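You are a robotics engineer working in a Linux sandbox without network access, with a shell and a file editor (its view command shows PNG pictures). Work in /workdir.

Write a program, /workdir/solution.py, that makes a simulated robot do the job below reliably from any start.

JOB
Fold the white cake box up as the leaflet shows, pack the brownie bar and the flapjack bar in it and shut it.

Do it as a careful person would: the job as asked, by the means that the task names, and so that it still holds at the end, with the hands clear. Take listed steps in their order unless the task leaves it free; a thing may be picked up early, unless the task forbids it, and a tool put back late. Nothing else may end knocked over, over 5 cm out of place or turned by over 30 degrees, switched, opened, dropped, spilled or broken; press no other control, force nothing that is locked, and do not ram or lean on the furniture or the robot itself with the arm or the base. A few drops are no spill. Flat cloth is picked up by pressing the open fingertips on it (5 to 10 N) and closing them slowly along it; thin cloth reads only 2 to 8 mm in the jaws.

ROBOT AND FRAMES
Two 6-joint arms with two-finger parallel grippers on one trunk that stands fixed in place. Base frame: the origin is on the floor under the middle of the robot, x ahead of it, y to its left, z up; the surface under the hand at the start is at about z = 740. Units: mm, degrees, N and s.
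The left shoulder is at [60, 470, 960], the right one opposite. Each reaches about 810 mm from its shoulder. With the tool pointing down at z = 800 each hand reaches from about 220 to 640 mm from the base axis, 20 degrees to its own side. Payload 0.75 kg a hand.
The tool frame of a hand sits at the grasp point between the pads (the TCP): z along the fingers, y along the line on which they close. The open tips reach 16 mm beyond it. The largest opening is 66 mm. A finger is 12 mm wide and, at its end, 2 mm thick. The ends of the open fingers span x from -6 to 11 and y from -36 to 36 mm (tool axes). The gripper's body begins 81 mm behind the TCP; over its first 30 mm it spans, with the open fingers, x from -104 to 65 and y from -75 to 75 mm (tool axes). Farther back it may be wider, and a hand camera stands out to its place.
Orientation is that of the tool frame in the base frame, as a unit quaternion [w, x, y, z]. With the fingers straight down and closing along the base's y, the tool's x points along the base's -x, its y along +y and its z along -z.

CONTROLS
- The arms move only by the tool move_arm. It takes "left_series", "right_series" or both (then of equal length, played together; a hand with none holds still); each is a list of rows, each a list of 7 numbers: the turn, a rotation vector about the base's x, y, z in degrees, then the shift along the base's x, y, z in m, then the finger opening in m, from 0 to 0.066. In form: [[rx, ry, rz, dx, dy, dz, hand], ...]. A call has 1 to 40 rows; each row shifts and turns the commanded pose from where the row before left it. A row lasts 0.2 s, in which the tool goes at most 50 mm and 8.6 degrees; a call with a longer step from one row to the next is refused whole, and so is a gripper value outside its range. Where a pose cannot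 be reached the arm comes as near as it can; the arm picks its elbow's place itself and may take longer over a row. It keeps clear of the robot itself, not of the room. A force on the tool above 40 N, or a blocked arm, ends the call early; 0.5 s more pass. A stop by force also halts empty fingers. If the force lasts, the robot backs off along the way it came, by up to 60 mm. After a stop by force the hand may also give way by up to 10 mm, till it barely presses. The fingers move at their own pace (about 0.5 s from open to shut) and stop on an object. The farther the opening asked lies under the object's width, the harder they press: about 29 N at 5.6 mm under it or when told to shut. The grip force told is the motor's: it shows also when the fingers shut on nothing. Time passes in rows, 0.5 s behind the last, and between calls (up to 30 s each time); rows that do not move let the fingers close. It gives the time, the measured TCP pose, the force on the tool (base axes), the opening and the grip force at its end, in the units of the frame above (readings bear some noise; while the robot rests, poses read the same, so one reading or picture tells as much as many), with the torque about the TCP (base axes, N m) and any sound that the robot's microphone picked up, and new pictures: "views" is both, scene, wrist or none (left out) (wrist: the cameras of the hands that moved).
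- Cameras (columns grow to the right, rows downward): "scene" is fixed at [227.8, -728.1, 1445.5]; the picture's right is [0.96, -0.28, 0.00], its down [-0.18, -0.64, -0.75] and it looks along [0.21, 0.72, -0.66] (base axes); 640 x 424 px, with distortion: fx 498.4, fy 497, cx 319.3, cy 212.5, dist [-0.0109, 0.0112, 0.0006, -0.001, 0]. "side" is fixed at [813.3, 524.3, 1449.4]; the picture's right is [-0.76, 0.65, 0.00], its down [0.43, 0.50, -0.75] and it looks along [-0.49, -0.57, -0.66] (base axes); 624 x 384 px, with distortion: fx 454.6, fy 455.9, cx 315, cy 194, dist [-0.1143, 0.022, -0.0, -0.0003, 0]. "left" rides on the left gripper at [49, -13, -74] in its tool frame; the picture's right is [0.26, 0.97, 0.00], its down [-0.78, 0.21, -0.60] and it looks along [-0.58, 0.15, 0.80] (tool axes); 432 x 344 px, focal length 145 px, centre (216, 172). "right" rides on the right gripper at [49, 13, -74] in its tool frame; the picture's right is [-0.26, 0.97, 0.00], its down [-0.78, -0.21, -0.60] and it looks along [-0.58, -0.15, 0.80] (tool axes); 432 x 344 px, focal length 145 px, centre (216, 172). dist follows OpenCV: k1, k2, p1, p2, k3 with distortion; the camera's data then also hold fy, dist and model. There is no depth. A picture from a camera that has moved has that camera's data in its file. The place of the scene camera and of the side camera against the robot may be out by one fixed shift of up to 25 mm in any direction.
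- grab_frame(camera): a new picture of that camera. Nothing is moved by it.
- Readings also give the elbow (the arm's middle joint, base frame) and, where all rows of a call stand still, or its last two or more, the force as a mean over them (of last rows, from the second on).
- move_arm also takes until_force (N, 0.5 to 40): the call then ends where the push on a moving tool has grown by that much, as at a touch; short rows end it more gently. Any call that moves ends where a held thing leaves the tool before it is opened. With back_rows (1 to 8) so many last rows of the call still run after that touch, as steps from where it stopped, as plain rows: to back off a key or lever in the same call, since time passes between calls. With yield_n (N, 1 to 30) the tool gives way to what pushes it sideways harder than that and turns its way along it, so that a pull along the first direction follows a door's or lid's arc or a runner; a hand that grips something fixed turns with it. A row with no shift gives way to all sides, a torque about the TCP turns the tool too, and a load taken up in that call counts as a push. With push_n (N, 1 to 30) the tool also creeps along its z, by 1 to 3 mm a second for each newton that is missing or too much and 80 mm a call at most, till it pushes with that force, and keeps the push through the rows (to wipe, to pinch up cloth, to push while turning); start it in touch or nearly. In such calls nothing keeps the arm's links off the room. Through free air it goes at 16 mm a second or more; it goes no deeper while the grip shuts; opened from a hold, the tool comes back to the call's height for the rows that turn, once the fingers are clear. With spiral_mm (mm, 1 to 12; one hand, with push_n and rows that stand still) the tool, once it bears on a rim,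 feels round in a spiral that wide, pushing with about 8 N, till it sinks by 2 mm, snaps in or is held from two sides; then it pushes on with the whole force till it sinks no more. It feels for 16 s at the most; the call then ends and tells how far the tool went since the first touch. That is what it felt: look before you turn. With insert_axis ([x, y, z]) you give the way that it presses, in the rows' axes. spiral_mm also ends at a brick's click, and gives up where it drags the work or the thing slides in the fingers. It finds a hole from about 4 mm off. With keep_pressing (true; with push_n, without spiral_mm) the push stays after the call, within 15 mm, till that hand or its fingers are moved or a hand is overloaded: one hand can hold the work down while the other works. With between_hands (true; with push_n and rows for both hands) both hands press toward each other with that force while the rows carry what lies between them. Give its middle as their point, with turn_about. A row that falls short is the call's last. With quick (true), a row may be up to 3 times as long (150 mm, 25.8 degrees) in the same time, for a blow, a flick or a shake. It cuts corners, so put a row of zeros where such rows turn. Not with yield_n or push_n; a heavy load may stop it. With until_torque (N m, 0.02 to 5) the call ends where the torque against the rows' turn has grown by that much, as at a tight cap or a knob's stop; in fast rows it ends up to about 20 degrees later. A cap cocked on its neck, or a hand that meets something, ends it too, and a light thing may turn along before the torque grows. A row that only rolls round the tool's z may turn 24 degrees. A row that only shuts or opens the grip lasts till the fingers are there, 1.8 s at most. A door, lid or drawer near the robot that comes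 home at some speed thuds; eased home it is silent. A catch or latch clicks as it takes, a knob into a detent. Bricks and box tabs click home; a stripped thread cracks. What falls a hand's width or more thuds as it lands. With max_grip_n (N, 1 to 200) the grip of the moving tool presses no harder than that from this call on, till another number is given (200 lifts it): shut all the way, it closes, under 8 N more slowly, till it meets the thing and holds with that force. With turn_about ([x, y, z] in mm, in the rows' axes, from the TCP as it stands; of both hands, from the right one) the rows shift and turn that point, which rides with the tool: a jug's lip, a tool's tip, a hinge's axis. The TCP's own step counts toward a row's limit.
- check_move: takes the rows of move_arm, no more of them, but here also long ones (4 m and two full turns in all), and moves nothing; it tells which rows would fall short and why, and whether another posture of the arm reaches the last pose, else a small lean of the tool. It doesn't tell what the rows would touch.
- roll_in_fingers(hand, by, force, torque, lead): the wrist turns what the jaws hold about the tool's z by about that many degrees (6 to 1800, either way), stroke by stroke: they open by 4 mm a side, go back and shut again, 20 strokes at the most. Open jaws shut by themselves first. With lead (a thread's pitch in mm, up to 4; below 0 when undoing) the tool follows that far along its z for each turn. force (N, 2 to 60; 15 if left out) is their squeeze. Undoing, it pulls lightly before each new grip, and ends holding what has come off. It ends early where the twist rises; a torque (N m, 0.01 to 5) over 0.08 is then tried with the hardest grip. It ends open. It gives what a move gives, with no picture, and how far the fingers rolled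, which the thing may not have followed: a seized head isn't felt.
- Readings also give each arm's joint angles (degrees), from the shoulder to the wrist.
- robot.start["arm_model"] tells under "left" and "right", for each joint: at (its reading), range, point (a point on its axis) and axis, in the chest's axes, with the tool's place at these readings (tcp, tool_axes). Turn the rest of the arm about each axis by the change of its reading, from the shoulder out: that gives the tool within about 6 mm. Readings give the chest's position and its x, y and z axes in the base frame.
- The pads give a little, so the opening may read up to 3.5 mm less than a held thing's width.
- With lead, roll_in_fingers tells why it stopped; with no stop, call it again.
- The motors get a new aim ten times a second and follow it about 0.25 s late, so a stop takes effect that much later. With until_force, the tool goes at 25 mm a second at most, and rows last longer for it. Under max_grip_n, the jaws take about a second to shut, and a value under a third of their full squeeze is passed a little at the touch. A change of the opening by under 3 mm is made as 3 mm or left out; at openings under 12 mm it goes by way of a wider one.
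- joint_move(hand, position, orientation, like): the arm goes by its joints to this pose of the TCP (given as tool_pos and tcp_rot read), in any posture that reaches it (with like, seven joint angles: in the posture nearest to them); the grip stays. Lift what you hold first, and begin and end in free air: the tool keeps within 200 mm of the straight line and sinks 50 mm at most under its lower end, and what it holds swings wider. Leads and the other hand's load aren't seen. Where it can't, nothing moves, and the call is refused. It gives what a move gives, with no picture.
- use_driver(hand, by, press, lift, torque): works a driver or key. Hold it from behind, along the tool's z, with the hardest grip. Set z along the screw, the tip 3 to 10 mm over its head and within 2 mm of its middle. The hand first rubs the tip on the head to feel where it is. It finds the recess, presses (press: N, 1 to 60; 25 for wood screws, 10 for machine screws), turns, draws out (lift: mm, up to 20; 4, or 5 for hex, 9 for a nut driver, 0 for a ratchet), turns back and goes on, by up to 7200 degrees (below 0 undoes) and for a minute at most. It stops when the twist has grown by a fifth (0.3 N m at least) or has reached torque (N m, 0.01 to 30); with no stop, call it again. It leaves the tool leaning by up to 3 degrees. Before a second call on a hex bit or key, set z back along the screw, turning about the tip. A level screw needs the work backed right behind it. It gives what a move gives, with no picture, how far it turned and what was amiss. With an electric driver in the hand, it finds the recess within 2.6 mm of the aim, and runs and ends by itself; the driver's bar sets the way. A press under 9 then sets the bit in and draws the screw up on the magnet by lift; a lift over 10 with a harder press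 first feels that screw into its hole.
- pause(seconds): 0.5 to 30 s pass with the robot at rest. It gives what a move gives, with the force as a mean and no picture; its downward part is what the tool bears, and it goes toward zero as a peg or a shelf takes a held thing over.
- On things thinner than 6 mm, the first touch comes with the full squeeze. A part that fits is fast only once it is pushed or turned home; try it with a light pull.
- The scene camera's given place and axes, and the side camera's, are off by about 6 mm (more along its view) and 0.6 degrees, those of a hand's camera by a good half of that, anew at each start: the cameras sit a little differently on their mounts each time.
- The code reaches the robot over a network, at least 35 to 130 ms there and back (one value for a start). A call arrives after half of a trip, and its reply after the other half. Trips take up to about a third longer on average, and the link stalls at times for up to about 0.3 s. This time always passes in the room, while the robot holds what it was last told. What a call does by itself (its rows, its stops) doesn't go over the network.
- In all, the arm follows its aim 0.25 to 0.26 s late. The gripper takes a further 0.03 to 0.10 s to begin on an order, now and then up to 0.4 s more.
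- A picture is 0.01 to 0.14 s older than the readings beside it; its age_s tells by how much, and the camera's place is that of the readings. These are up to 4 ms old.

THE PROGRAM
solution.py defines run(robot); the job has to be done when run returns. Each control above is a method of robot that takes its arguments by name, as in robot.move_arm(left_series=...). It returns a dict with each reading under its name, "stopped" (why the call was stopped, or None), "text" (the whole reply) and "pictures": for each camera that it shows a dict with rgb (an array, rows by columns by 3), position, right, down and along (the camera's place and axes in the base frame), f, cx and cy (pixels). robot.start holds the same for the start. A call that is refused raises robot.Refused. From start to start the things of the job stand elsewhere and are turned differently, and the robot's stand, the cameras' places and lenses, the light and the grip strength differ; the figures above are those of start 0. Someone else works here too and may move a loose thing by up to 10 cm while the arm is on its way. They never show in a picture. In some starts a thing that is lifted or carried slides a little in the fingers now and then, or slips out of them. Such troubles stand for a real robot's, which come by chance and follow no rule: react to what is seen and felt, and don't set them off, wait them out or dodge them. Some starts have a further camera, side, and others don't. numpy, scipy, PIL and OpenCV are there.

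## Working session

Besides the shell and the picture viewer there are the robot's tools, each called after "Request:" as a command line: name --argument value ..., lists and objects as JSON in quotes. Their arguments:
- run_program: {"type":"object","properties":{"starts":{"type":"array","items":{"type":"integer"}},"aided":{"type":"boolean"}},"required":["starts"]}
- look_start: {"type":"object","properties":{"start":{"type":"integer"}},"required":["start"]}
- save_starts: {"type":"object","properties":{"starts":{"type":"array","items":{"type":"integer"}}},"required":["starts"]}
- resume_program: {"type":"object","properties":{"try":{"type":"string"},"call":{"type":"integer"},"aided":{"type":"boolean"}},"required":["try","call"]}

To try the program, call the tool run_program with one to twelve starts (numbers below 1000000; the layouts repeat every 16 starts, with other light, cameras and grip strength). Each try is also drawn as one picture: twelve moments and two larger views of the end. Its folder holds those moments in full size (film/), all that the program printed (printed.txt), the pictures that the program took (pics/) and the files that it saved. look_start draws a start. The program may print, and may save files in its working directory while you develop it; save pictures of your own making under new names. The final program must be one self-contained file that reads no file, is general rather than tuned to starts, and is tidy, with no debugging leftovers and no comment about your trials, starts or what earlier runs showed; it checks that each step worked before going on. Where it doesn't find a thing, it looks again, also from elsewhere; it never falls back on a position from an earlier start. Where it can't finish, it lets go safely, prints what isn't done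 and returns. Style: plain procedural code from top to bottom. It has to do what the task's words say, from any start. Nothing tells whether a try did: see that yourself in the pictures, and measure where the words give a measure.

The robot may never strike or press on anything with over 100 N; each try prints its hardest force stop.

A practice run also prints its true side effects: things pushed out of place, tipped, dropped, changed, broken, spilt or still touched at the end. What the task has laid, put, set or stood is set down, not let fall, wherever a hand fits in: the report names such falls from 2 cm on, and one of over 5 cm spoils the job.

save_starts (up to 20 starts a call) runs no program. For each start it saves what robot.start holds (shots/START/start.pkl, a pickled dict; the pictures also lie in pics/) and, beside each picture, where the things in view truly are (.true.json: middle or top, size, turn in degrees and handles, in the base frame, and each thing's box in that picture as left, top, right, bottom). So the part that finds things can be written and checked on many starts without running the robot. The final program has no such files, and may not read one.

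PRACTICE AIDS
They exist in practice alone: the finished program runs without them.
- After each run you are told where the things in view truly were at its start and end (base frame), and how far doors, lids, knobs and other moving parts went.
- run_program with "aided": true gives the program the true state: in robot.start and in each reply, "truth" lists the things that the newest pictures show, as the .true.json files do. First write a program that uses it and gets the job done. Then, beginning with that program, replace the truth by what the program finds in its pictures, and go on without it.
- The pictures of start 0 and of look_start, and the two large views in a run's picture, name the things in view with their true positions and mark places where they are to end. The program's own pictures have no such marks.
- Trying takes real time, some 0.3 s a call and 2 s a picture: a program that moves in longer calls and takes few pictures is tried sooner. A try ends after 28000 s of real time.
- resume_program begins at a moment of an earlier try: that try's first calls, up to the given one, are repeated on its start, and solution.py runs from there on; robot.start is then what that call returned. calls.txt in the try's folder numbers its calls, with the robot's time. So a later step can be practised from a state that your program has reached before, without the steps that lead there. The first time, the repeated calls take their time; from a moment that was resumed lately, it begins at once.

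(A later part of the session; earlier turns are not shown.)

```bash
cd /workdir; cat src/2vis.py; cat dev2.py
```

```text
# ---------------------------------------------------------------- the blank

# Box frame: origin under the middle of the floor, Y toward the front wall, X across, Z up.
CARD = 3.0
BASE = (0.0, 0.0, 0.0)                      # the pose (x, y, yaw) whose frame is the base's, lifted to the table
BAR = np.array([46.0, 100.0, 18.0])
BAR_OUTLINE = np.array([(-23, -50, 0), (23, -50, 0), (23, 50, 0), (-23, 50, 0)], float)
BAR_END = np.array([(-23, 19), (23, 19), (23, 50), (-23, 50)], float)


def panels():
    """Each panel of the flat blank: its parent, the direction away from its hinge, and its corners from the hinge round."""
    def whole(*half):
        return list(half) + [(-x, y) for x, y in half[::-1]]

    table = {"floor": (None, (0, 0), whole((81.5, -86.7), (81.5, 86.7))),
             "front": ("floor", (0, 1), whole((83.3, 86.7), (83.3, 139.7))),
             "top": ("front", (0, 1), whole((83.3, 139.7), (83.3, 146.3))),
             "inner": ("top", (0, 1), whole((79.2, 146.3), (76.1, 198.8), (62, 198.8), (62, 201.7),
                                            (28, 201.7), (28, 198.8))),
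             "back": ("floor", (0, -1), whole((81.8, -86.7), (81.8, -139.7))),
             "lid": ("back", (0, -1), whole((77.1, -139.7), (77.1, -303))),
             "flap": ("lid", (0, -1), whole((72.7, -303), (60.7, -347.9)))}
    ear = np.array([(83, 83.2), (83, 143.6), (123, 143.6), (133.1, 123.5), (133.1, 83.2)])
    wing = np.array([(77.1, -145.5), (91.7, -150.7), (106.6, -166.6), (122.4, -195.2), (122.4, -278.9), (77.1, -296.6)])
    for side in (-1, 1):
        table["side", side] = "floor", (side, 0), np.array([(81.5, -84), (135, -84), (135, 84), (81.5, 84)]) * [side, 1]
        table["wing", side] = "lid", (side, 0), wing * [side, 1]
        for end in (-1, 1):
            table["ear", side, end] = ("side", side), (0, end), ear * [side, end]
    return {name: (parent, np.array([*outward, 0.0]), np.c_[corners, np.full(len(corners), CARD / 2)])
            for name, (parent, outward, corners) in table.items()}


def border(corners, spacing=6.0):
    """Points round a panel, with the border's direction at each."""
    points, along = [], []
    for a, b in zip(corners, np.roll(corners, -1, 0)):
        length = np.linalg.norm(b - a)
        if length > 10:
            for t in np.linspace(2.5 / length, 1 - 2.5 / length, max(2, int(length / spacing))):
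                points.append(a + t * (b - a))
                along.append((b - a) / length)
    return np.array(points), np.array(along)


PANELS = panels()
BORDERS = {name: border(corners) for name, (_, _, corners) in PANELS.items()}


def place_of(pose):
    """Origin and axes of something that lies on the table at (x, y, yaw in degrees)."""
    return np.array([pose[0], pose[1], TABLE]), turn([0, 0, np.radians(pose[2])])


def to_base(pose, points):
    origin, axes = place_of(pose)
    return origin + np.asarray(points, float) @ axes.T


def from_base(pose, points):
    origin, axes = place_of(pose)
    return (points - origin) @ axes


def folded(pose, folds):
    """Origin and axes that take each panel from the flat blank to its place, with the creases at these angles."""
    places = {"floor": place_of(pose)}
    for name, (parent, outward, corners) in PANELS.items():
        if parent:
            origin, axes = places[parent]
            bent = axes @ turn(np.array([outward[1], -outward[0], 0]) * np.radians(folds.get(name, 0)))
            places[name] = origin + (axes - bent) @ corners[0], bent
    return places


# ---------------------------------------------------------------- cameras

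def sort_pixels(camera, rgb):
    """Masks of table, card and bars.  White is what the camera's pictures have mostly shown as their brightest part."""
    soft = cv2.GaussianBlur(rgb, (0, 0), 1.2)
    light, tint, blue = soft.mean(2), *np.moveaxis(np.diff(np.log(soft + 4)), 2, 0)
    bright = light > np.percentile(light, 92)
    white = np.percentile(tint[bright], 30)
    whites = state[camera].setdefault("whites", [])
    whites.append((white, np.median(blue[bright & (np.abs(tint - white) < 0.05)])))
    tint, blue = (values - cast for values, cast in zip((tint, blue), np.median(whites, 0)))
    return {"table": (tint > 0.14) & (light > 25),
            "card": (np.abs(tint) < 0.08) & (light > 0.55 * np.percentile(light, 95)),
            "pale": (np.abs(tint) < 0.08) & (light > 0.36 * np.percentile(light, 95)),
            "brownie": (tint < -0.15) & (blue > -0.3) & (light > 20),
            "flapjack": (tint < -0.06) & (blue < -0.4)}


def views_in(reply):
    """The pictures of a reply, each with its camera's data and its pixels sorted by colour."""
    views = []
    for name, picture in (reply.get("pictures") or {}).items():
        view = {key: picture[key] for key in ("f", "fy", "cx", "cy", "dist") if key in picture}
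        place = np.array(picture["position"], float)
        axes = Rotation.from_matrix(np.column_stack([picture["right"], picture["down"], picture["along"]])).as_matrix()
        if name in HANDS:
            arm = state[name]
            p, R = forward(arm, arm["q"])[:2]
            place, axes = arm.setdefault("mount", (R.T @ (place - p), R.T @ axes))
            view["q"] = arm["q"].copy()
        else:
            state.setdefault(name, {"cal": np.zeros(6)})
        rgb = np.asarray(picture["rgb"], np.float32)
        view.update(name=name, place=place, axes=axes, rgb=rgb, red=cv2.GaussianBlur(rgb[..., 0], (0, 0), 0.6))
        view.update(sort_pixels(name, rgb))
        views.append(view)
    return views


def camera_pose(view, cal=None):
    cal = state[view["name"]]["cal"] if cal is None else cal
    p, R = true_pose(state[view["name"]], view["q"], cal) if "q" in view else (np.zeros(3), np.eye(3))
    return p + R @ (view["place"] + cal[-6:-3]), R @ turn(np.radians(cal[-3:])) @ view["axes"]


def project(view, points, pose=None):
    """Pixel (column, row) of each point; far outside the picture for points behind the camera."""
    place, axes = pose or camera_pose(view)
    local = (points - place) @ axes
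    x, y = (local[..., :2] / np.maximum(local[..., 2:], 1e-3)).T
    if "dist" in view:
        k1, k2, p1, p2, k3 = view["dist"]
        r = np.minimum(x * x + y * y, 1.5)
        gain = 1 + k1 * r + k2 * r ** 2 + k3 * r ** 3
        x, y = x * gain + 2 * p1 * x * y + p2 * (r + 2 * x * x), y * gain + p1 * (r + 2 * y * y) + 2 * p2 * x * y
    return np.array([view["f"] * x + view["cx"], view.get("fy", view["f"]) * y + view["cy"]]).T - 0.5


def sample(image, pixels, order=1):
    pixels = pixels.clip(-9, 3000)
    return map_coordinates(image, [pixels[..., 1], pixels[..., 0]], output=np.float32, order=order, cval=0)


def table_grid(middle, reach, cell):
    """Points on the table round (x, y), rows along x and columns along y."""
    x, y = np.meshgrid(*(np.arange(m - r, m + r, cell) for m, r in zip(middle, reach)), indexing="ij")
    return np.dstack([x, y, np.full(x.shape, TABLE)])


def best_match(seen, grid, shapes, margin, yaws):
    """Score and pose (x, y, yaw) at which `seen` is highest inside the shapes and lowest round them."""
    cell = grid[1, 0, 0] - grid[0, 0, 0]
    reach = int((np.linalg.norm(np.vstack(shapes), axis=1).max() + margin) / cell) + 1
    seen = np.pad(seen.astype(np.float32), reach)
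    disc = cv2.getStructuringElement(cv2.MORPH_ELLIPSE, (2 * int(margin / cell) + 1,) * 2)
    best = (-np.inf, None)
    for yaw in yaws:
        inside = np.zeros((2 * reach + 1, 2 * reach + 1), np.uint8)
        for shape in shapes:
            corners = shape @ place_of((0, 0, yaw))[1][:2, :2].T / cell + reach
            cv2.fillPoly(inside, [np.round(corners[:, ::-1] * 16).astype(np.int32)], 1, shift=4)
        around = cv2.dilate(inside, disc) - inside
        score = cv2.matchTemplate(seen, (inside / inside.sum() - around / around.sum()).astype(np.float32), cv2.TM_CCORR)
        spot = np.unravel_index(score.argmax(), score.shape)
        if score[spot] > best[0]:
            best = (score[spot], np.array([*grid[spot][:2], yaw]))
    return best


def search_bar(views, name, near=None, floor=0.0):
    """Score (1 at best) and pose of a bar's two coloured ends; its length lies along the pose's Y."""
    def match(grid, yaws):
        seen, count = 0.0, 0.0
        for view in views:
            low, high = (project(view, grid + [0, 0, floor + height]) for height in (1, BAR[2] - 1))
            colour = np.minimum(sample(view[name], low), sample(view[name], high))
            other = np.maximum(*(sample(view["table"] | view["card"], pixels) for pixels in (low, high)))
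            weight = view["f"] / np.linalg.norm(grid - camera_pose(view)[0], axis=2)
            seen, count = seen + colour * weight, count + np.maximum(colour, other) * weight
        return best_match(seen / (count + 0.05), grid, [BAR_END, -BAR_END], 10, yaws)

    middle, reach = ((450, 0), (330, 560)) if near is None else (near[:2], (150, 150))
    rough = match(table_grid(middle, reach, 4.0), range(0, 180, 10))[1]
    return match(table_grid(rough[:2], (75, 75), 1.0), rough[2] + np.arange(-10, 10.1, 1.0))


# ---------------------------------------------------------------- finding and measuring the box

def search_blank(views):
    """Score and rough pose of the flat blank: where its outline has card inside and table outside."""
    grid = table_grid((450, -100), (410, 700), 5.0)
    seen = sum(sample(view["card"] * 1.0 - view["table"], project(view, grid), 0) for view in views)
    shapes = [corners[:, :2] for _, _, corners in PANELS.values()]
    return best_match(np.clip(seen, -1.5, 1.5), grid, shapes, 25, range(-80, 81, 4))


def silhouette(view, places, camera):
    """The pixels that the box covers."""
    mask = np.zeros(view["red"].shape, np.uint8)
    for name, (origin, axes) in places.items():
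        corners = PANELS[name][2]
        ring = np.linspace(corners, np.roll(corners, -1, 0), 8, axis=1).reshape(-1, 3) @ axes.T + origin
        pixels = project(view, ring, camera).clip(-4000, 4000)
        cv2.fillPoly(mask, [np.round(pixels * 16).astype(np.int32)], 1, shift=4)
    return cv2.morphologyEx(mask, cv2.MORPH_CLOSE, np.ones((3, 3), np.uint8))


def find_edges(view, places, reach):
    """The points of the panels' outline that show as card against table within `reach` pixels, and where they show."""
    camera, edges = camera_pose(view), []
    covered = silhouette(view, places, camera)
    steps = np.arange(-reach - 4, reach + 4.01, 0.5)
    for name in PANELS:
        (origin, axes), (flat, along) = places[name], BORDERS[name]
        flat = flat + [0, 0, np.sign((camera[0] - origin) @ axes[:, 2] - CARD / 2)]
        pixels = project(view, origin + flat @ axes.T, camera)
        normal = (project(view, origin + (flat + along) @ axes.T, camera) - pixels)[:, ::-1] * [-1, 1]
        normal /= np.linalg.norm(normal, axis=1)[:, None] + 1e-9
        normal *= (sample(covered, pixels - 3.5 * normal, 0) - sample(covered, pixels + 3.5 * normal, 0))[:, None]
        line = pixels[:, None] + steps[None, :, None] * normal[:, None]
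        red = sample(view["red"], line)
        fitting = sample(view["table"], line[:, 16:], 0) * sample(view["card"], line[:, :-16], 0)
        drop = (red[:, 7:-9] - red[:, 9:-7]) * fitting
        k = drop.argmax(1).clip(1, drop.shape[1] - 2)
        a, b, c = (drop[np.arange(len(k)), k + i] for i in (-1, 0, 1))
        found = (b > 8) & (a > 0) & (c > 0) & (b >= a) & (b >= c)
        offset = steps[k + 8] + 0.5 * np.clip(0.5 * (a - c) / np.minimum(a - 2 * b + c, -1e-6), -1, 1)
        edges.append((name, flat[found], (pixels + offset[:, None] * normal)[found], normal[found]))
    return edges


def edge_errors(view, edges, places, cal):
    points = np.vstack([places[name][0] + flat @ places[name][1].T for name, flat, _, _ in edges])
    seen, normal = (np.vstack([edge[i] for edge in edges]) for i in (2, 3))
    return ((project(view, points, camera_pose(view, cal)) - seen) * normal).sum(1)


ARM_DOUBT = np.array([0.5, 0.5, 0.5, 2.5, 2.5, 2.5, 0.4, 0.4, 0.4, 5, 5, 3, 4, 4, 4, 0.7, 0.7, 0.7])
CAMERA_DOUBT = np.array([15, 15, 15, 0.7, 0.7, 0.7])


def fit_box(views, reaches, creases=(), calibrate=False):
    """Fit the box's pose and the angles of some creases, and if asked the errors of arms and cameras, to the pictures.

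    Returns how many edge points of each picture agree with the fit."""
    def places_at(x):
        return folded(x[:3], {**state["folds"], **dict(zip(creases, x[3:]))})

    cameras = sorted({view["name"] for view in views}) if calibrate else []
    shape = 3 + len(creases)
    sizes = np.cumsum([shape] + [len(state[camera]["cal"]) for camera in cameras])
    slots = {camera: np.arange(sizes[i], sizes[i + 1]) for i, camera in enumerate(cameras)}
    x = np.concatenate([state["box"], [state["folds"].get(name, 0) for name in creases]]
                       + [state[camera]["cal"] for camera in cameras])
    prior = np.concatenate([x[:shape], np.zeros(len(x) - shape)])
    doubt = np.concatenate([[30, 30, 10], [3] * len(creases)]
                           + [ARM_DOUBT if camera in HANDS else CAMERA_DOUBT for camera in cameras])
    for reach in reaches:
        scale = max(0.5, reach / 6)
        found = [find_edges(view, places_at(x), reach) for view in views]
        for _ in range(3):
            H, g, agreeing = np.diag(1.0 / doubt ** 2), (x - prior) / doubt ** 2, []
            trials = [places_at(y) for y in x[:shape] + 0.01 * np.eye(shape + 1, shape, -1)]
            for view, edges in zip(views, found):
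                cal, slot = (x[slots[view["name"]]], slots[view["name"]]) if calibrate else (None, np.arange(0))
                errors = np.array([edge_errors(view, edges, places, cal) for places in trials]
                                  + [edge_errors(view, edges, trials[0], cal + step) for step in 0.01 * np.eye(len(slot))])
                e, J, slot = errors[0], (errors[1:] - errors[0]).T / 0.01, np.r_[0:shape, slot]
                weight = 1 / (1 + (e / scale) ** 2) / max(1.0, scale) ** 2
                H[np.ix_(slot, slot)] += J.T @ (J * weight[:, None])
                g[slot] += J.T @ (e * weight)
                agreeing.append(int((np.abs(e) < 1.5).sum()))
            x = x - np.linalg.solve(H, g)
        state["box"] = x[:3]
        state["folds"].update(zip(creases, x[3:shape]))
        for camera in cameras:
            state[camera]["cal"] = x[slots[camera]]
    return np.array(agreeing)


def cover_of(views, poses):
    """For each pose of the box, as it is folded now, the shares of it that fall on card and on bare table."""
    points = []
    for name, (origin, axes) in folded(BASE, state["folds"]).items():
        rim = BORDERS[name][0][::3]
        inward = PANELS[name][2].mean(0) - rim
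        points.append(origin + (rim + 6 * inward / np.linalg.norm(inward, axis=1)[:, None]) @ axes.T)
    points = np.vstack(points)
    placed = np.array([points @ place_of(pose)[1].T + [*pose[:2], 0] for pose in poses])
    pixels = [project(view, placed) for view in views]
    return [np.mean([sample(view[kind], spots, 0).mean(1) for view, spots in zip(views, pixels)], 0)
            for kind in ("pale", "table")]


def search_box(views):
    """The pose, within a good hand's width of the last, at which the box covers the most card and the least table."""
    pose = state["box"]
    for steps in ((20, 20, 6), (4, 4, 1.2)):
        poses = pose + np.array(list(itertools.product(range(-7, 8), repeat=3))) * steps
        card, table = cover_of(views, poses)
        pose = poses[np.argmax(card - 5 * table)]
    return pose


def read_creases(views, creases):
    """Set a chain of creases to the angles at which their panels cover the most card and the least bare table."""
    moving = {creases[0]}
    for panel, (parent, _, _) in PANELS.items():
        if parent in moving:
            moving.add(panel)
    options = list(itertools.product(*(range(0, 121, 30 if name in ("top", "inner") else 6) for name in creases)))
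    trials = [folded(state["box"], {**state["folds"], **dict(zip(creases, angles))}) for angles in options]
    scores = -3.0 * np.abs(np.array(options) - [state["folds"].get(name, 0) for name in creases]).sum(1)
    for view in views:
        camera = camera_pose(view)
        still = silhouette(view, {panel: trials[0][panel] for panel in PANELS if panel not in moving}, camera)
        evidence = (view["pale"] * over_table(view, camera) - view["table"] * 1.0) * (1 - cv2.dilate(still, np.ones((5, 5))))
        origin, axes = trials[0][creases[0]]
        pixel = np.linalg.norm(origin + axes @ PANELS[creases[0]][2].mean(0) - camera[0]) / view["f"]
        scores += [pixel ** 2 * (evidence * silhouette(view, {panel: places[panel] for panel in moving}, camera)).sum()
                   for places in trials]
    state["folds"].update(zip(creases, options[scores.argmax()]))


def read_ear(view, name):
    """The angle at which an ear's top edge lies along a thin brown line, as the card's cut edges show; 0 if none does."""
    rgb = cv2.GaussianBlur(view["rgb"], (0, 0), 0.7)
    rgb /= np.median(rgb[view["card"]], 0) if view["card"].any() else 255
    brown = cv2.morphologyEx(np.maximum(rgb[..., 0] - rgb[..., 2], 0), cv2.MORPH_TOPHAT, np.ones((9, 9)))
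    near = np.exp(-(cv2.distanceTransform((brown < 0.06).astype(np.uint8), cv2.DIST_L2, 3) / 3) ** 2)
    corners = PANELS[name][2]
    edge = np.vstack([np.linspace(corners[4], corners[3], 9)[2:], np.linspace(corners[3], corners[2], 5)[1:]])
    best = (0.45, 0)
    for angle in range(-45, 121, 5):
        origin, axes = folded(state["box"], {**state["folds"], name: angle})[name]
        for shift in itertools.product(range(-6, 7, 2), range(-6, 7, 2), [0]):
            best = max(best, (sample(near, project(view, origin + shift + edge @ axes.T)).mean(), angle))
    return best[1]


# ---------------------------------------------------------------- the table

TABLE_GRID = table_grid((450, -50), (400, 750), 5.0)


def map_table(views, covered):
    """Keep how far each point is from the nearest one that isn't bare table; the covered outlines count as bare."""
    votes = sum(sample(view["table"] * 1.0 - view["pale"], project(view, TABLE_GRID), 0) for view in views)
    bare = (votes > 0).astype(np.uint8)
    for outline in covered:
        corners = np.round((outline[:, :2] - TABLE_GRID[0, 0, :2])[:, ::-1] / 5).astype(np.int32)
        cv2.polylines(cv2.fillPoly(bare, [corners], 1), [corners], True, 1, 5)
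    bare = cv2.morphologyEx(cv2.morphologyEx(bare, cv2.MORPH_CLOSE, np.ones((5, 5))), cv2.MORPH_OPEN, np.ones((5, 5)))
    state["room"] = 5 * (cv2.distanceTransform(bare, cv2.DIST_L2, 5) - cv2.distanceTransform(1 - bare, cv2.DIST_L2, 5))


def room_at(points):
    """Distance from these points to the end of the bare table, below zero beyond it."""
    return sample(state["room"], (points[..., :2] - TABLE_GRID[0, 0, :2])[..., ::-1] / 5)


def over_table(view, camera):
    """The pixels that would show bare table if the box were gone."""
    rows, columns = np.indices(view["red"].shape)
    rays = np.dstack([columns - view["cx"], rows - view["cy"], np.full(rows.shape, view["f"])]) @ camera[1].T
    return 1.0 * (room_at(camera[0] + rays * (TABLE - camera[0][2]) / np.minimum(rays[..., 2:], -1e-3)) > 15)


# ---------------------------------------------------------------- development harness
import pickle, time
np.set_printoptions(precision=1, suppress=True, linewidth=250)
OUT = open('out.txt', 'w'); LOG = []; NCALL = [0]; TRUTH = {}; KEEP = [True]; PEAK = [0, '']; G = globals()
def say(*a):
    OUT.write(' '.join(f'{x:.2f}' if isinstance(x, (float, np.floating)) else str(x) for x in a) + '\n'); OUT.flush()
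def truth(r):
    t = r.get('truth', [])
    if isinstance(t, dict): t = t['things']
    return {a['name'].replace('white cake box ', '').replace('white cake ', ''): a for a in t}
SHORT = {'right side': 'RS', 'left side': 'LS', 'right front ear': 'RFE', 'left front ear': 'LFE', 'right back ear': 'RBE', 'left back ear': 'LBE', 'front wall': 'FW', 'wall top': 'WT', 'inner wall': 'IW', 'back wall': 'BW', 'lid': 'LID', 'right lid wing': 'RW', 'left lid wing': 'LW', 'lid flap': 'LF'}
NAME = {'RS': ('side', -1), 'LS': ('side', 1), 'RFE': ('ear', -1, 1), 'LFE': ('ear', 1, 1), 'RBE': ('ear', -1, -1), 'LBE': ('ear', 1, -1), 'FW': 'front', 'WT': 'top', 'IW': 'inner', 'BW': 'back', 'LID': 'lid', 'RW': ('wing', -1), 'LW': ('wing', 1), 'LF': 'flap'}
BYNAME = {v: k for k, v in NAME.items()}; SHOWN = {}
def true_angles(): return {s: TRUTH[k]['now'] for k, s in SHORT.items() if k in TRUTH}
def changed():
    out = [(s, a) for s, a in true_angles().items() if abs(a - SHOWN.get(s, 0)) > 1.5]; SHOWN.update(out)
    return ' '.join(f'{s}={a:.0f}' for s, a in out)
def dbox():
    b = TRUTH.get('box')
    return f"dbox {np.r_[b['centre'][:2], (b['yaw'] + 360) % 360 - 180] - state.get('box', 0)}{' tilt %s' % b['tilt'] if b.get('tilt') else ''}" if b else ''
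def where():
    import traceback
    return '>'.join(f'{f.name}:{f.lineno}' for f in traceback.extract_stack() if 'solution' in f.filename and f.lineno < HARNESS and f.name not in ('run', 'carry_out', 'send', 'move', '<genexpr>', '<module>'))
class Spy:
    def __init__(s, robot): s.robot = robot; s.start = s.last = s.arm = robot.start; s.Refused = robot.Refused
    def __getattr__(s, n):
        def f(**k):
            r = getattr(s.robot, n)(**k); NCALL[0] += 1
            if 'left_wrist_force' in r:
                s.arm = r
                for h in HANDS:
                    F = np.linalg.norm(r[h + '_wrist_force'])
                    if F > PEAK[0]: PEAK[:] = F, h[0] + ' ' + where()
            if r.get('pictures'):
                TRUTH.update(truth(r))
                if KEEP[0]: LOG.append((NCALL[0], r, {h: state[h]['q'].copy() for h in HANDS}, state.get('box'), dict(state['folds']), where()))
            if r.get('stopped'): say('  STOP', NCALL[0], where(), r['stopped'][:95], *[np.round(r[h + '_wrist_force']) for h in HANDS])
            if r.get('heard'): say('  HEARD', NCALL[0], r['heard'], where())
            if 'short' in r.get('text', ''): say('  TEXT', NCALL[0], [l[:160] for l in r['text'].split('\n') if 'short' in l])
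            s.last = r
            if HOOK[0] and n == 'move_arm': HOOK[0](r)
            return r
        return f
HOOK = [None]
def tell(tag, *hands, pic=False):
    if pic: state['robot'].grab_frame(camera='scene')
    B = place_of(state['box'])[1]; r = state['robot'].arm
    say(f"  #{NCALL[0]} {tag}", *[f"{h[0].upper()} tip={from_base(state['box'], tip_of(h))} miss={B.T @ miss_of(h)} F={(B.T @ r[h + '_wrist_force']).round()} w={state[h]['width']:.0f} g={r[h + '_grip_force']:.1f}" for h in hands], *([dbox(), changed()] if pic else []))
def trace(*names, pic=True, views=None):
    """Log the hands after each move that is made inside these functions."""
    plain = G['move']
    def move(*a, **k):
        w = where(); on = any(n + ':' in w for n in names) and not any(n + ':' in w for n in ('travel', 'rest', 'settle'))
        if on and views and 'views' not in k: k['views'] = views
        r = plain(*a, **k)
        if on: tell(w.split('>')[-1], *[h for h in HANDS if k.get(h) is not None], pic=pic)
        return r
    G['move'] = move
def wrap(name, after):
    plain = G[name]
    def f(*a, **k):
        r = plain(*a, **k); after(r, *a, **k); return r
    f.__name__ = name; G[name] = f
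SHARE = [0]
wrap('cover_of', lambda r, v, poses: SHARE.append(r[1][0] / (r[0][0] + r[1][0] + 0.02)) if len(poses) == 1 else None)
wrap('locate_box', lambda r, *c: say(f'  #{NCALL[0]} located', state['box'], dbox(), f'bare {SHARE[-1]:.3f}', *[f"{BYNAME[n]} {state['folds'][n]:.0f}/{true_angles().get(BYNAME[n], -99):.0f}" for n in c], '|', changed()))
wrap('read_ear', lambda r, v, n: say(f'  #{NCALL[0]} ear {BYNAME[n]} {r}/{true_angles().get(BYNAME[n], -99):.0f}'))
def _bar(r, views, name, *a):
    t = TRUTH.get(name + ' bar'); say(f'  #{NCALL[0]} bar', name, r[0], r[1], 'true', *([t['centre'], t['yaw'] % 180, t.get('tilt')] if t else []))
wrap('search_bar', _bar)
wrap('plan_carry', lambda r, *a: say('  plan', r))
wrap('grip', lambda r, h, o, *f: say(f'  #{NCALL[0]} grip', where().split('>')[-1], r, state['robot'].arm[h + '_grip_force']) if o == 0 else None)
wrap('search_box', lambda r, *a: say('  SEARCH', state['box'], '->', r))
def print(*a): say('  PRINT', *[str(x)[:110] for x in a])
def save(name): pickle.dump((NCALL[0], {k: v for k, v in state.items() if k != 'robot'}), open(f'cp_{name}.pkl', 'wb'))
def label(step): return step[0].__name__ + ''.join(' ' + BYNAME.get(a, str(a)) for a in step[1:] if not isinstance(a, list))
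def go(robot, checkpoint=None, last=99, first=None):
    robot = Spy(robot); start = 0
    if checkpoint:
        NCALL[0], d = pickle.load(open('/workdir/runs/%s/cp_%s.pkl' % checkpoint, 'rb')); state.update({'rolled': False, 'part': None, 'levels': {}, **d}); state['robot'] = robot; [state[h]['range'].__setitem__((2, 0), 0.35) for h in HANDS]; start = checkpoint[1] + 1
    else: set_up(robot)
    steps = [s for _, part in JOB for s in part]
    try:
        for i, step in list(enumerate(steps))[start if first is None else first:last + 1]:
            def logged(*a, f=G[step[0].__name__]):
                if state['attempt']: say('  RETRY', label(step), state['attempt'])
                return f(*a)
            PEAK[0] = 0; t = time.process_time(); ok = carry_out(logged, *step[1:]); robot.grab_frame(camera='scene'); save(i)
            say('STEP', i, label(step), 'ok' if ok else 'FAILED', f"call {NCALL[0]} t={robot.arm['t']:.0f} cpu={time.process_time() - t:.0f} peak {PEAK[0]:.0f} {PEAK[1]} |", changed(), *([state[p] for p in WORK] if i == 1 else []))
            if not ok: back_off(); break
    finally:
        say('END', ' '.join(f'{s}={a:.0f}' for s, a in true_angles().items()), *[from_base((*TRUTH['box']['centre'][:2], TRUTH['box']['yaw'] + 180), np.array(TRUTH[b + ' bar']['centre'], float)).round() for b in BARS if b + ' bar' in TRUTH])
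        save('end'); pickle.dump(LOG, open('log.pkl', 'wb'))
```

```bash
cd /workdir; cat exp_lift5.py; echo ------; cat exp_lift4.py; ls runs | tail -12; for n in 098 099 100; do for d in runs/${n}_*; do echo == $d; cut -c1-200 $d/out.txt | head -70; done; done
```

```text
def trial(name, v):
    (hinge, length), outward, shift = FLAPS[name], PANELS[name][1], np.zeros(3)
    hand = "left" if name == "inner" else "right"
    first, press, light, hard, slow = v; pin = 6
    y, wide = ALONG_Y if outward[1] else -ALONG_X, min(66, length + pin + 5)
    firm = press
    def fingers(tipped, height, opening, press=0.0, width=None):
        z = DOWN + np.tan(np.radians(tipped)) * outward
        p, R, _ = at([*hinge, height] - pin * outward, z, y, width or opening, -np.sign(outward @ y))
        return p + shift, R, opening, press * DOWN
    def pinch(tipped, press):
        return fingers(tipped, 2, length - 12, press, length + pin * np.cos(np.radians(tipped)))
    def tips():
        p, R = true_pose(state[hand], state[hand]['q']); w = state[hand]['width']
        e = [from_base(state['box'], p + R @ (TIP + [0, s * w / 2, 0])) - [*hinge, 0] for s in (-1, 1)]
        e.sort(key=lambda v: v @ outward)
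        return f"[{e[0] @ outward:.0f} w{w - length:.0f} t{np.degrees(np.arcsin((e[1][2] - e[0][2]) / w)):.1f}]"
    move(**{hand: fingers(-first, 25, wide)}, max_grip_n=200)
    locate_box()
    move(**{hand: fingers(-first, 14, wide)})
    for _ in range(4):
        settle(hand)
        move(**{hand: [fingers(-first, 2, wide), fingers(-first, 2, wide, min(20, press))]}, step=4, free=False)
        off = (miss_of(hand) + shift) * [1, 1, 0]
        if abs(off @ place_of(state["box"])[1] @ outward) < 2:
            break
        shift -= 0.8 * off
        move(**{hand: [fingers(-first, 3, wide), fingers(-first, 14, wide)]}, step=4, free=False)
    log = tips()
    move(**{hand: [pinch(-first, firm)] * 5}, free=False, max_grip_n=light or hard)
    log += tips()
    cycles = -1
    for i in range(6):
        if i == 0: way = [pinch(a, press - 2) for a in ((*np.linspace(-first, 0, 9), 1, 2.5) if slow else (-first + 1, 0, 2.5))]
        else: way = [pinch(a, firm) for a in (4, 7.7, 10.5)]
        g = move(**{hand: way}, free=False, max_grip_n=hard if i else light)[hand + "_grip_force"]
        if i < 2: log += tips() + f"F{np.linalg.norm(state['robot'].arm[hand + '_wrist_force']):.0f}"
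        if g < 3 or state[hand]['width'] < length - 2: break
        cycles += 1
    move(**{hand: [fingers(11, 3, wide, 4), fingers(11, 10, wide)]}, step=8, free=False, max_grip_n=200)
    return cycles, log
def experiment(robot, cp, names, variants, repeats):
    robot = Spy(robot); KEEP[0] = False
    NCALL[0], d = pickle.load(open('/workdir/runs/%s/cp_%s.pkl' % cp, 'rb')); state.update({'levels': {}, **d}); state['robot'] = robot; state['attempt'] = 0
    for name in names:
        hand = 'left' if name == 'inner' else 'right'
        def ready():
            place_box(12)
            (hinge, length), outward = FLAPS[name], PANELS[name][1]
            travel(hand, at([*hinge, 40] + 22 * outward, DOWN, ALONG_Y if outward[1] else -ALONG_X, 60), 70)
        if hand == 'right': rest('left')
        ready()
        for _ in range(repeats):
            for v in variants:
                state['firmness'] = 1.0
                try:
                    if not lies_at(state[state['part']], 25, 8): ready()
                    ok, log = trial(name, v); say('TRIAL', BYNAME[name], v, ok, log, f"{true_angles().get(BYNAME[name], -99):.1f}")
                except Failed as e:
                    say('TRIAL', BYNAME[name], v, 'STOP'); back_off(); find_box_again(); ready()
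------
def trial(name, v):
    (hinge, length), outward, shift = FLAPS[name], PANELS[name][1], np.zeros(3)
    hand = "left" if name == "inner" else "right"
    pin, first, dig, light, hard = v
    y, wide = ALONG_Y if outward[1] else -ALONG_X, min(66, length + pin + 5)
    firm = 32 if outward[0] > 0 else 22
    def fingers(tipped, height, opening, press=0.0, width=None):
        z = DOWN + np.tan(np.radians(tipped)) * outward
        p, R, _ = at([*hinge, height] - pin * outward, z, y, width or opening, -np.sign(outward @ y))
        return p + shift, R, opening, press * DOWN
    def pinch(tipped, press):
        return fingers(tipped, 2, length - 12, press, length + pin * np.cos(np.radians(tipped)))
    def tips():
        p, R = true_pose(state[hand], state[hand]['q']); w = state[hand]['width']
        e = [from_base(state['box'], p + R @ (TIP + [0, s * w / 2, 0])) - [*hinge, 0] for s in (-1, 1)]
        e.sort(key=lambda v: v @ outward)
        return f"[{e[0] @ outward:.0f} w{w - length:.0f} t{np.degrees(np.arcsin((e[1][2] - e[0][2]) / w)):.1f}]"
    move(**{hand: fingers(-first, 25, wide)}, max_grip_n=200)
    locate_box()
    move(**{hand: fingers(-first, 14, wide)})
    for _ in range(4):
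        settle(hand)
        move(**{hand: [fingers(-first, 2, wide), fingers(-first, 2, wide, 20)]}, step=4, free=False)
        off = (miss_of(hand) + shift) * [1, 1, 0]
        if abs(off @ place_of(state["box"])[1] @ outward) < 2:
            break
        shift -= 0.8 * off
        move(**{hand: [fingers(-first, 3, wide), fingers(-first, 14, wide)]}, step=4, free=False)
    log = tips()
    move(**{hand: [pinch(-first, firm)] * 5}, free=False, max_grip_n=light or hard)
    log += tips()
    if dig:
        move(**{hand: [pinch(a, 22) for a in (*np.linspace(-first, -dig, 4), -dig)]}, free=False)
        log += tips()
        arc = np.linspace(-dig, 0, 8)
    else:
        arc = np.linspace(-first, 0, 9)
    cycles = 0
    for i in range(4):
        way = [pinch(a, 20) for a in (*arc, 1, 2.5)] + [pinch(a, firm) for a in (4, 7.7, 11.4)] if i == 0 else [pinch(a, firm) for a in (8, 5, 8, 11.4)]
        g = move(**{hand: way}, free=False, max_grip_n=hard)[hand + "_grip_force"]
        if i == 0: log += tips()
        if g < 3 or state[hand]['width'] < length - 2: break
        cycles += 1
    move(**{hand: [fingers(11, 3, wide, 4), fingers(11, 10, wide)]}, step=8, free=False, max_grip_n=200)
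    return cycles, log
def experiment(robot, cp, names, variants, repeats):
    robot = Spy(robot); KEEP[0] = False
    NCALL[0], d = pickle.load(open('/workdir/runs/%s/cp_%s.pkl' % cp, 'rb')); state.update({'levels': {}, **d}); state['robot'] = robot; state['attempt'] = 0
    for name in names:
        hand = 'left' if name == 'inner' else 'right'
        def ready():
            place_box(12)
            (hinge, length), outward = FLAPS[name], PANELS[name][1]
            travel(hand, at([*hinge, 40] + 22 * outward, DOWN, ALONG_Y if outward[1] else -ALONG_X, 60), 70)
        if hand == 'right': rest('left')
        ready()
        for _ in range(repeats):
            for v in variants:
                state['firmness'] = 1.0
                try:
                    if not lies_at(state[state['part']], 25, 8): ready()
                    ok, log = trial(name, v); say('TRIAL', BYNAME[name], v, ok, log, f"{true_angles().get(BYNAME[name], -99):.1f}")
                except Failed as e:
                    say('TRIAL', BYNAME[name], v, 'STOP'); back_off(); find_box_again(); ready()
097_start111
097_start112
097_start113
097_start114
097_start115
097_start116
097_start117
097_start118
098_start116
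099_start116
100_start116
101_start116
== runs/098_start116
  #359 located [392.3  99.4   0.2] dbox [ 4.7 -3.4 -0.2] bare 0.003 | RS=90 RFE=90 LFE=90 RBE=87 LBE=94 FW=90 WT=92 IW=88
  #371 located [391.3  99.8   0.3] dbox [ 4.7 -2.8 -0.3] bare 0.003 RW 0/0 | 
TRIAL RW 0 2.90 -- [in -6,2.6 w11 g0 F-1,26] [in -5,2.6 w5 g7 F4,24] 6:[in -5,2.8 w5 g6 F6,21] 11:[in -5,2.9 w5 g6 F7,24] 14:[in -3,3.0 w-7 g1 F-5,22] 18:[in -3,3.2 w-7 g1 F2,19] 0
  #375 located [391.3  99.9   0.3] dbox [ 4.7 -2.9 -0.3] bare 0.004 | 
  #388 located [391.5  99.8   0.5] dbox [ 4.5 -2.8 -0.5] bare 0.003 RW 2/3 | RW=3
TRIAL RW 0 3.60 OK [in -6,3.3 w10 g0 F-3,27] [in -1,2.8 w6 g9 F9,30] 6:[in -1,2.5 w2 g7 F8,22] 11:[in -1,2.8 w1 g6 F9,24] 14:[in -1,3.0 w1 g5 F9,24] 18:[in -1,3.1 w1 g9 F10,24] 3
  #392 located [392.  100.8   0.4] dbox [ 4.  -3.8 -0.4] bare 0.006 | 
  #404 located [392.1 100.3   0.5] dbox [ 3.9 -2.3 -0.5] bare 0.003 RW 5/5 | RW=5
TRIAL RW 0 3.10 OK [in -6,2.7 w11 g0 F-5,30] [in -5,2.6 w10 g6 F7,26] 6:[in -5,2.8 w5 g6 F7,22] 11:[in -5,2.9 w5 g10 F7,23] 14:[in -5,2.8 w5 g9 F7,23] 18:[in -5,3.1 w4 g8 F7,24] 5
  #408 located [391.8 101.2   0.5] dbox [ 4.2 -3.2 -0.5] bare 0.004 | 
  #421 located [391.3 101.    0.7] dbox [ 4.7 -3.  -0.7] bare 0.004 RW 6/7 | RW=7
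TRIAL RW 0 2.50 OK [in -7,2.5 w11 g0 F-3,26] [in -6,2.6 w6 g8 F3,22] 6:[in -6,2.9 w5 g7 F4,20] 11:[in -6,2.9 w5 g6 F5,21] 14:[in -6,3.0 w5 g9 F6,22] 18:[in -6,3.2 w4 g8 F5,22] 7
  #425 located [391.6 101.2   0.7] dbox [ 4.4 -3.2 -0.7] bare 0.004 | 
  #437 located [391.8 100.9   0.4] dbox [ 4.2 -2.9 -0.4] bare 0.003 RW 7/8 | RW=8
TRIAL RW 0 3.30 OK [in -6,3.0 w10 g0 F-2,28] [in -3,2.8 w7 g8 F9,26] 6:[in -2,2.7 w4 g8 F8,25] 11:[in -2,3.0 w4 g6 F8,25] 14:[in -2,2.8 w3 g6 F10,27] 18:[in -2,3.0 w3 g9 F9,25] 8
== runs/099_start116
  #359 located [392.2  99.4   0.2] dbox [ 4.8 -3.4 -0.2] bare 0.003 | RS=90 LS=90 RBE=87 LBE=94 FW=90 WT=92 IW=88
TRIAL RW (6, 2.9, 0, 0, 9) 4 [-6 w11 t-3.0][-4 w6 t-3.0][-4 w5 t10.9] 0.1
  #371 located [390.5  99.6   0.2] dbox [ 4.5 -3.6 -0.2] bare 0.004 | RW=2
  STOP 386  stopped in row 2 (right hand): the force on the tool passed its limit at 49 N (the readings are [3. 2. 2.] [ 3.  3. -4.]
TRIAL RW (6, 2.2, 3.8, 0, 9) STOP
  SEARCH [390.5  99.6   0.2] -> [390.5  95.6  -1. ]
  #400 located [390.1  97.9  -0.3] dbox [ 3.9 -2.9 -0.7] bare 0.001 | 
TRIAL RW (6, 2.2, 3.8, 4, 9) 4 [-7 w11 t-2.2][-7 w6 t-2.4][-1 w1 t-3.5][-1 w-1 t11.5] 3.0
  #413 located [393.4 100.    0.1] dbox [ 4.6 -3.  -0.1] bare 0.005 | RW=4
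TRIAL RW (6, 2.2, 4.5, 4, 9) 0 [-7 w11 t-2.4][-7 w6 t-2.1][3 w-3 t-3.9][3 w-4 t12.0] 4.2
  #423 located [398.  102.2   0.9] dbox [ 5.  -3.2  0.1] bare 0.006 | 
TRIAL RW (6, 2.9, 0, 0, 13) 4 [-6 w11 t-2.8][-4 w5 t-3.0][-4 w4 t11.4] 3.8
  #436 located [400.  103.4   1.3] dbox [ 4.  -3.4 -0.3] bare 0.004 | 
  STOP 442  stopped in row 2 (right hand): the force on the tool passed its limit at 47 N (the readings are [-0.  0.  0.] [-0. -0. -2.]
TRIAL RW (11, 2.0, 3.8, 0, 9) STOP
  SEARCH [400.  103.4   1.3] -> [404.  103.4   1.3]
  #456 located [402.6 104.5   1.3] dbox [ 4.4 -3.5 -0.3] bare 0.005 | 
TRIAL RW (11, 2.0, 4.5, 4, 12) 0 [-11 w15 t-2.5][-10 w10 t-2.2][2 w-2 t-4.1][2 w-4 t11.7] 5.7
  #469 located [409.9 108.7   2.3] dbox [ 4.1 -3.7 -0.3] bare 0.004 | 
  STOP 478  stopped in row 2 (right hand): the force on the tool passed its limit at 48 N (the readings are [-0.  1.  2.] [-2. -3. -0.]
TRIAL RW (11, 3.3, 0, 0, 9) STOP
  SEARCH [409.9 108.7   2.3] -> [413.9 104.7   1.1]
  #492 located [410.8 109.2   2. ] dbox [ 4.2 -3.2 -0. ] bare 0.003 | RW=7
TRIAL RW (6, 2.9, 0, 0, 9) 4 [-5 w12 t-2.9][-5 w5 t-2.9][-5 w4 t10.8] 7.3
  #504 located [410.2 109.1   2. ] dbox [ 4.8 -3.1  0. ] bare 0.005 | 
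  STOP 510  stopped in row 2 (right hand): the force on the tool passed its limit at 49 N (the readings are [-2.  1.  1.] [ 6.  4. -4.]
TRIAL RW (6, 2.2, 3.8, 0, 9) STOP
  SEARCH [410.2 109.1   2. ] -> [414.2 109.1   0.8]
  #524 located [411.5 110.    1.7] dbox [ 4.5 -3.  -0.7] bare 0.005 | 
TRIAL RW (6, 2.2, 3.8, 4, 9) 4 [-6 w11 t-2.5][-6 w5 t-2.3][-2 w2 t-3.4][-2 w0 t11.3] 8.4
  #537 located [413.3 111.5   1.9] dbox [ 4.7 -3.5  0.1] bare 0.004 | 
TRIAL RW (6, 2.2, 4.5, 4, 9) 0 [-7 w11 t-2.6][-7 w6 t-2.4][3 w-4 t-4.2][3 w-5 t11.6] 8.5
  #551 located [417.3 115.2   3.3] dbox [ 4.7 -3.2 -0.3] bare 0.004 | 
  STOP 559  stopped in row 2 (right hand): the force on the tool passed its limit at 50 N (the readings are [-1.  1.  0.] [ 3.  3. -2.]
TRIAL RW (6, 2.9, 0, 0, 13) STOP
  SEARCH [417.3 115.2   3.3] -> [421.3 115.2   2.1]
  #573 located [417.6 113.6   3.1] dbox [ 4.4 -1.6 -0.1] bare 0.000 | RW=9
  #576 grip take_front:1269 8.60 20.50
  #583 located [391.5  99.4   0.7] dbox [ 3.5 -3.4  0.3] bare 0.004 | WT=90 IW=89
  #588 located [391.9  99.4   0.7] dbox [ 3.1 -3.4  0.3] bare 0.004 | 
  STOP 597  stopped in row 2 (right hand): the force on the tool passed its limit at 50 N (the readings are [3. 0. 2.] [-3. -3. -3.]
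TRIAL RW (11, 2.0, 3.8, 0, 9) STOP
  SEARCH [391.9  99.4   0.7] -> [395.9  99.4   0.7]
  #611 located [394.9 101.8   0.8] dbox [ 4.1 -3.8 -0.8] bare 0.004 | 
  STOP 618  stopped in row 2 (right hand): the force on the tool passed its limit at 44 N (the readings are [-1.  0. -0.] [-2.  1.  5.]
TRIAL RW (11, 2.0, 4.5, 4, 12) STOP
  SEARCH [394.9 101.8   0.8] -> [398.9 101.8   0.8]
  #632 located [400.7 104.4   1. ] dbox [ 4.3 -3.4 -0. ] bare 0.001 | 
TRIAL RW (11, 3.3, 0, 0, 9) 4 [-12 w16 t-3.4][-5 w8 t-3.0][-5 w4 t11.2] 7.6
  #657 located [401.4 104.7   1.6] dbox [ 4.6 -3.7 -0.6] bare 0.004 | 
TRIAL RW (6, 2.9, 0, 0, 9) 4 [-6 w11 t-2.8][-5 w5 t-3.0][-5 w4 t10.7] 9.3
  #672 located [400.9 104.6   1.6] dbox [ 4.1 -3.6 -0.6] bare 0.004 | 
TRIAL RW (6, 2.2, 3.8, 0, 9) 0 [-5 w11 t-2.4][-5 w4 t-2.2][1 w-2 t-3.7][2 w-3 t11.8] 9.8
  #682 located [403.9 106.6   2. ] dbox [ 4.1 -3.6 -0. ] bare 0.004 | 
  STOP 691  stopped in row 1 (right hand): the force on the tool passed its limit at 52 N (the readings are [ 1. -1.  1.] [-1. -0.  5.]
TRIAL RW (6, 2.2, 3.8, 4, 9) STOP
  SEARCH [403.9 106.6   2. ] -> [407.9 102.6   0.8]
  #705 located [405.  107.1   1.7] dbox [ 5.  -3.1 -0.7] bare 0.005 | 
TRIAL RW (6, 2.2, 4.5, 4, 9) 0 [-5 w10 t-2.1][-4 w3 t-2.0][3 w-4 t-4.1][2 w-4 t11.4] 9.9
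  #719 located [409.1 109.8   2.2] dbox [ 4.9 -3.8 -0.2] bare 0.005 | 
  STOP 727  stopped in row 2 (right hand): the force on the tool passed its limit at 50 N (the readings are [-1. -1.  1.] [ 1.  2. -0.]
TRIAL RW (6, 2.9, 0, 0, 13) STOP
  SEARCH [409.1 109.8   2.2] -> [409.1 105.8   2.2]
  #741 located [408.6 109.9   1.8] dbox [ 4.4 -2.9 -0.8] bare 0.006 | 
  STOP 750  stopped in row 2 (right hand): the force on the tool passed its limit at 49 N (the readings are [-1.  0. -0.] [-3. -2.  4.]
TRIAL RW (11, 2.0, 3.8, 0, 9) STOP
  SEARCH [408.6 109.9   1.8] -> [412.6 109.9   1.8]
  #764 located [411.  110.9   1.7] dbox [ 4.  -2.9 -0.7] bare 0.004 | 
  STOP 770  stopped in row 2 (right hand): the force on the tool passed its limit at 44 N (the readings are [-2.  1.  0.] [-2. -1. -0.]
TRIAL RW (11, 2.0, 4.5, 4, 12) STOP
== runs/100_start116
  #359 located [392.3  99.4   0.2] dbox [ 4.7 -3.4 -0.2] bare 0.003 | RS=90 LS=90 RBE=87 LBE=94 FW=90 WT=92 IW=88
TRIAL RW (2.3, 22, 9, 9, 1) 0 [-7 w11 t-2.7][-7 w6 t-2.6][-7 w6 t1.7]F21[-4 w-6 t10.1]F21 0.1
  #370 located [391.2  99.2  -0. ] dbox [ 4.8 -3.2  0. ] bare 0.005 | 
TRIAL RW (2.3, 15, 9, 9, 1) 2 [-6 w11 t-2.6][-5 w4 t-2.7][-5 w4 t2.3]F20[-5 w4 t10.3]F23 0.2
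  #382 located [391.5 100.8  -0.1] dbox [ 4.5 -2.8  0.1] bare 0.005 | 
TRIAL RW (2.3, 15, 9, 14, 1) 2 [-6 w10 t-2.7][-6 w5 t-2.7][-5 w5 t2.0]F18[-6 w4 t10.1]F21 0.1
  #395 located [395.1 102.6   0.2] dbox [ 3.9 -3.6 -0.2] bare 0.004 | 
  STOP 404  stopped in row 2 (right hand): the force on the tool passed its limit at 45 N (the readings are [ 1.  0. -1.] [-0.  0. -4.]
TRIAL RW (2.3, 22, 9, 14, 1) STOP
  SEARCH [395.1 102.6   0.2] -> [399.1 102.6  -1. ]
  #418 located [396.1 103.3  -0.1] dbox [ 4.9 -3.3  0.1] bare 0.003 | 
TRIAL RW (2.3, 15, 6, 6, 1) 2 [-7 w11 t-2.6][-6 w6 t-2.6][-6 w6 t2.0]F19[-6 w5 t10.0]F21 0.2
  #430 located [396.6 103.5  -0.4] dbox [ 4.4 -3.5 -0.6] bare 0.004 | 
  STOP 437  stopped in row 2 (right hand): the force on the tool passed its limit at 44 N (the readings are [-1.  1.  1.] [ 1.  1. -1.]
TRIAL RW (2.3, 22, 9, 9, 0) STOP
  SEARCH [396.6 103.5  -0.4] -> [396.6  99.5  -1.6]
  #451 located [395.3 102.7  -0.9] dbox [ 4.7 -2.7 -0.1] bare 0.005 | 
  STOP 461  stopped in row 2 (right hand): the force on the tool passed its limit at 47 N (the readings are [-1.  1. -1.] [ 2.  1. -1.]
TRIAL RW (2.9, 22, 9, 9, 1) STOP
  SEARCH [395.3 102.7  -0.9] -> [395.3  98.7  -0.9]
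  #475 located [394.8 102.7  -1.3] dbox [ 4.2 -2.7 -0.7] bare 0.003 | 
TRIAL RW (2.9, 15, 9, 9, 1) 2 [-5 w11 t-2.8][-5 w5 t-2.8][-5 w4 t2.4]F22[-5 w4 t10.3]F21 0.2
  #488 located [395.7 103.8  -1.2] dbox [ 4.3 -2.8  0.2] bare 0.004 | 
TRIAL RW (2.9, 15, 9, 14, 1) 2 [-6 w12 t-2.9][-6 w6 t-3.0][-6 w6 t2.2]F22[-5 w5 t10.4]F21 0.1
  #500 located [404.6 103.8  -1.4] dbox [ 4.4 -3.8 -0.6] bare 0.003 | 
TRIAL RW (2.9, 22, 9, 14, 1) 5 [-7 w11 t-2.8][-6 w6 t-2.9][-6 w6 t2.2]F24[-6 w6 t10.3]F25 0.6
  #514 located [407.  105.2  -1.1] dbox [ 4.  -3.2  0.1] bare 0.003 | RW=2
TRIAL RW (2.9, 15, 6, 6, 1) 5 [-6 w12 t-2.9][-6 w6 t-2.9][-5 w5 t2.7]F21[-6 w5 t10.4]F22 2.1
  #528 located [407.4 105.   -1.2] dbox [ 4.6 -3.   0.2] bare 0.003 | RW=4
TRIAL RW (2.9, 22, 9, 9, 0) 5 [-5 w11 t-2.9][-4 w5 t-3.0][-4 w4 t2.4]F26[-5 w4 t10.3]F27 3.7
  #543 located [406.9 105.2  -1.1] dbox [ 4.1 -3.2  0.1] bare 0.001 | 
TRIAL RW (2.3, 22, 9, 9, 1) 5 [-6 w11 t-2.3][-6 w6 t-2.6][-6 w5 t2.1]F24[-6 w5 t10.1]F26 5.1
  #557 located [406.4 105.8  -1. ] dbox [ 4.6 -3.8 -0. ] bare 0.003 | RW=6
TRIAL RW (2.3, 15, 9, 9, 1) 5 [-6 w11 t-2.4][-6 w5 t-2.5][-6 w5 t2.4]F18[-6 w4 t10.2]F18 6.0
  #574 located [408.5 106.2  -0.8] dbox [ 4.5 -3.2 -0.2] bare 0.003 | 
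TRIAL RW (2.3, 15, 9, 14, 1) 2 [-6 w11 t-2.4][-6 w6 t-2.2][-6 w5 t2.2]F20[-6 w4 t10.3]F21 6.5
  #586 located [411.5 107.6  -0.2] dbox [ 4.5 -3.6 -0.8] bare 0.001 | 
  STOP 597  stopped in row 2 (right hand): the force on the tool passed its limit at 48 N (the readings are [-0.  0. -0.] [ 1.  2. -2.]
TRIAL RW (2.3, 22, 9, 14, 1) STOP
  SEARCH [411.5 107.6  -0.2] -> [411.5 107.6  -0.2]
  #611 located [412.6 108.2  -0.3] dbox [ 4.4 -3.2 -0.7] bare 0.004 | 
TRIAL RW (2.3, 15, 6, 6, 1) 5 [-5 w12 t-2.7][-5 w5 t-2.7][-5 w4 t2.1]F21[-5 w4 t10.1]F23 7.2
  #625 located [413.3 108.8  -0.2] dbox [ 4.7 -2.8 -0.8] bare 0.004 | 
TRIAL RW (2.3, 22, 9, 9, 0) 5 [-7 w11 t-2.7][-7 w6 t-2.3][-7 w6 t2.1]F27[-7 w6 t10.0]F27 7.4
  #642 located [413.4 109.6  -0.3] dbox [ 4.6 -3.6 -0.7] bare 0.004 | RW=8
TRIAL RW (2.9, 22, 9, 9, 1) 5 [-6 w11 t-3.0][-5 w10 t-2.9][-4 w4 t2.1]F28[-5 w4 t9.9]F26 7.8
  #656 located [412.8 109.4  -0.4] dbox [ 4.2 -3.4 -0.6] bare 0.004 | 
TRIAL RW (2.9, 15, 9, 9, 1) 5 [-5 w11 t-2.8][-5 w4 t-2.9][-5 w4 t2.3]F21[-5 w3 t10.3]F22 8.2
  #670 located [414.3 110.6  -0.1] dbox [ 4.7 -3.6  0.1] bare 0.003 | 
TRIAL RW (2.9, 15, 9, 14, 1) 2 [-7 w10 t-3.0][-5 w6 t-2.9][-5 w6 t2.4]F25[-5 w5 t10.4]F25 8.4
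  #682 located [417.7 113.2   0.4] dbox [ 4.3 -3.2 -0.4] bare 0.006 | 
  STOP 692  stopped in row 2 (right hand): the force on the tool passed its limit at 50 N (the readings are [ 0.  0. -0.] [ 7.  7. -0.]
TRIAL RW (2.9, 22, 9, 14, 1) STOP
  SEARCH [417.7 113.2   0.4] -> [421.7 109.2  -0.8]
  #706 located [418.5 111.3   0. ] dbox [ 4.5 -1.3 -0. ] bare 0.003 | 
  #711 grip take_front:1269 8.60 20.20
  #718 located [391.8  99.4   0.3] dbox [ 4.2 -3.4 -0.3] bare 0.002 | WT=90 IW=89
  #723 located [391.5  99.5   0.4] dbox [ 4.5 -3.5 -0.4] bare 0.003 | 
TRIAL RW (2.9, 15, 6, 6, 1) 5 [-6 w11 t-2.8][-5 w5 t-2.7][-5 w4 t2.7]F23[-5 w4 t10.4]F22 9.2
  #741 located [391.5  99.3   0.4] dbox [ 4.5 -3.3 -0.4] bare 0.004 | RW=9
TRIAL RW (2.9, 22, 9, 9, 0) 5 [-6 w11 t-2.9][-4 w4 t-2.8][-4 w4 t2.3]F22[-5 w4 t10.7]F25 9.3
  #756 located [390.9  99.8   0.4] dbox [ 5.1 -3.8 -0.4] bare 0.004 | 
TRIAL RW (2.3, 22, 9, 9, 1) 5 [-6 w11 t-2.5][-6 w5 t-2.5][-6 w5 t2.2]F24[-6 w4 t10.1]F23 9.6
  #771 located [390.6  99.9   0.4] dbox [ 4.4 -2.9 -0.4] bare 0.004 | 
TRIAL RW (2.3, 15, 9, 9, 1) 5 [-5 w11 t-1.9][-5 w4 t-2.3][-5 w3 t2.3]F20[-5 w3 t10.3]F20 9.6
  #786 located [392.  100.4   0.4] dbox [ 4.  -3.4 -0.4] bare 0.004 | 
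TRIAL RW (2.3, 15, 9, 14, 1) 1 [-4 w11 t-2.3][-4 w3 t-2.3][-4 w3 t2.3]F23[-2 w1 t10.7]F21 9.7
  #798 located [393.8 102.1   0.6] dbox [ 4.2 -3.1 -0.6] bare 0.005 | 
  STOP 809  stopped in row 2 (right hand): the force on the tool passed its limit at 51 N (the readings are [ 0.  1. -1.] [ 0. -0. -1.]
TRIAL RW (2.3, 22, 9, 14, 1) STOP
```

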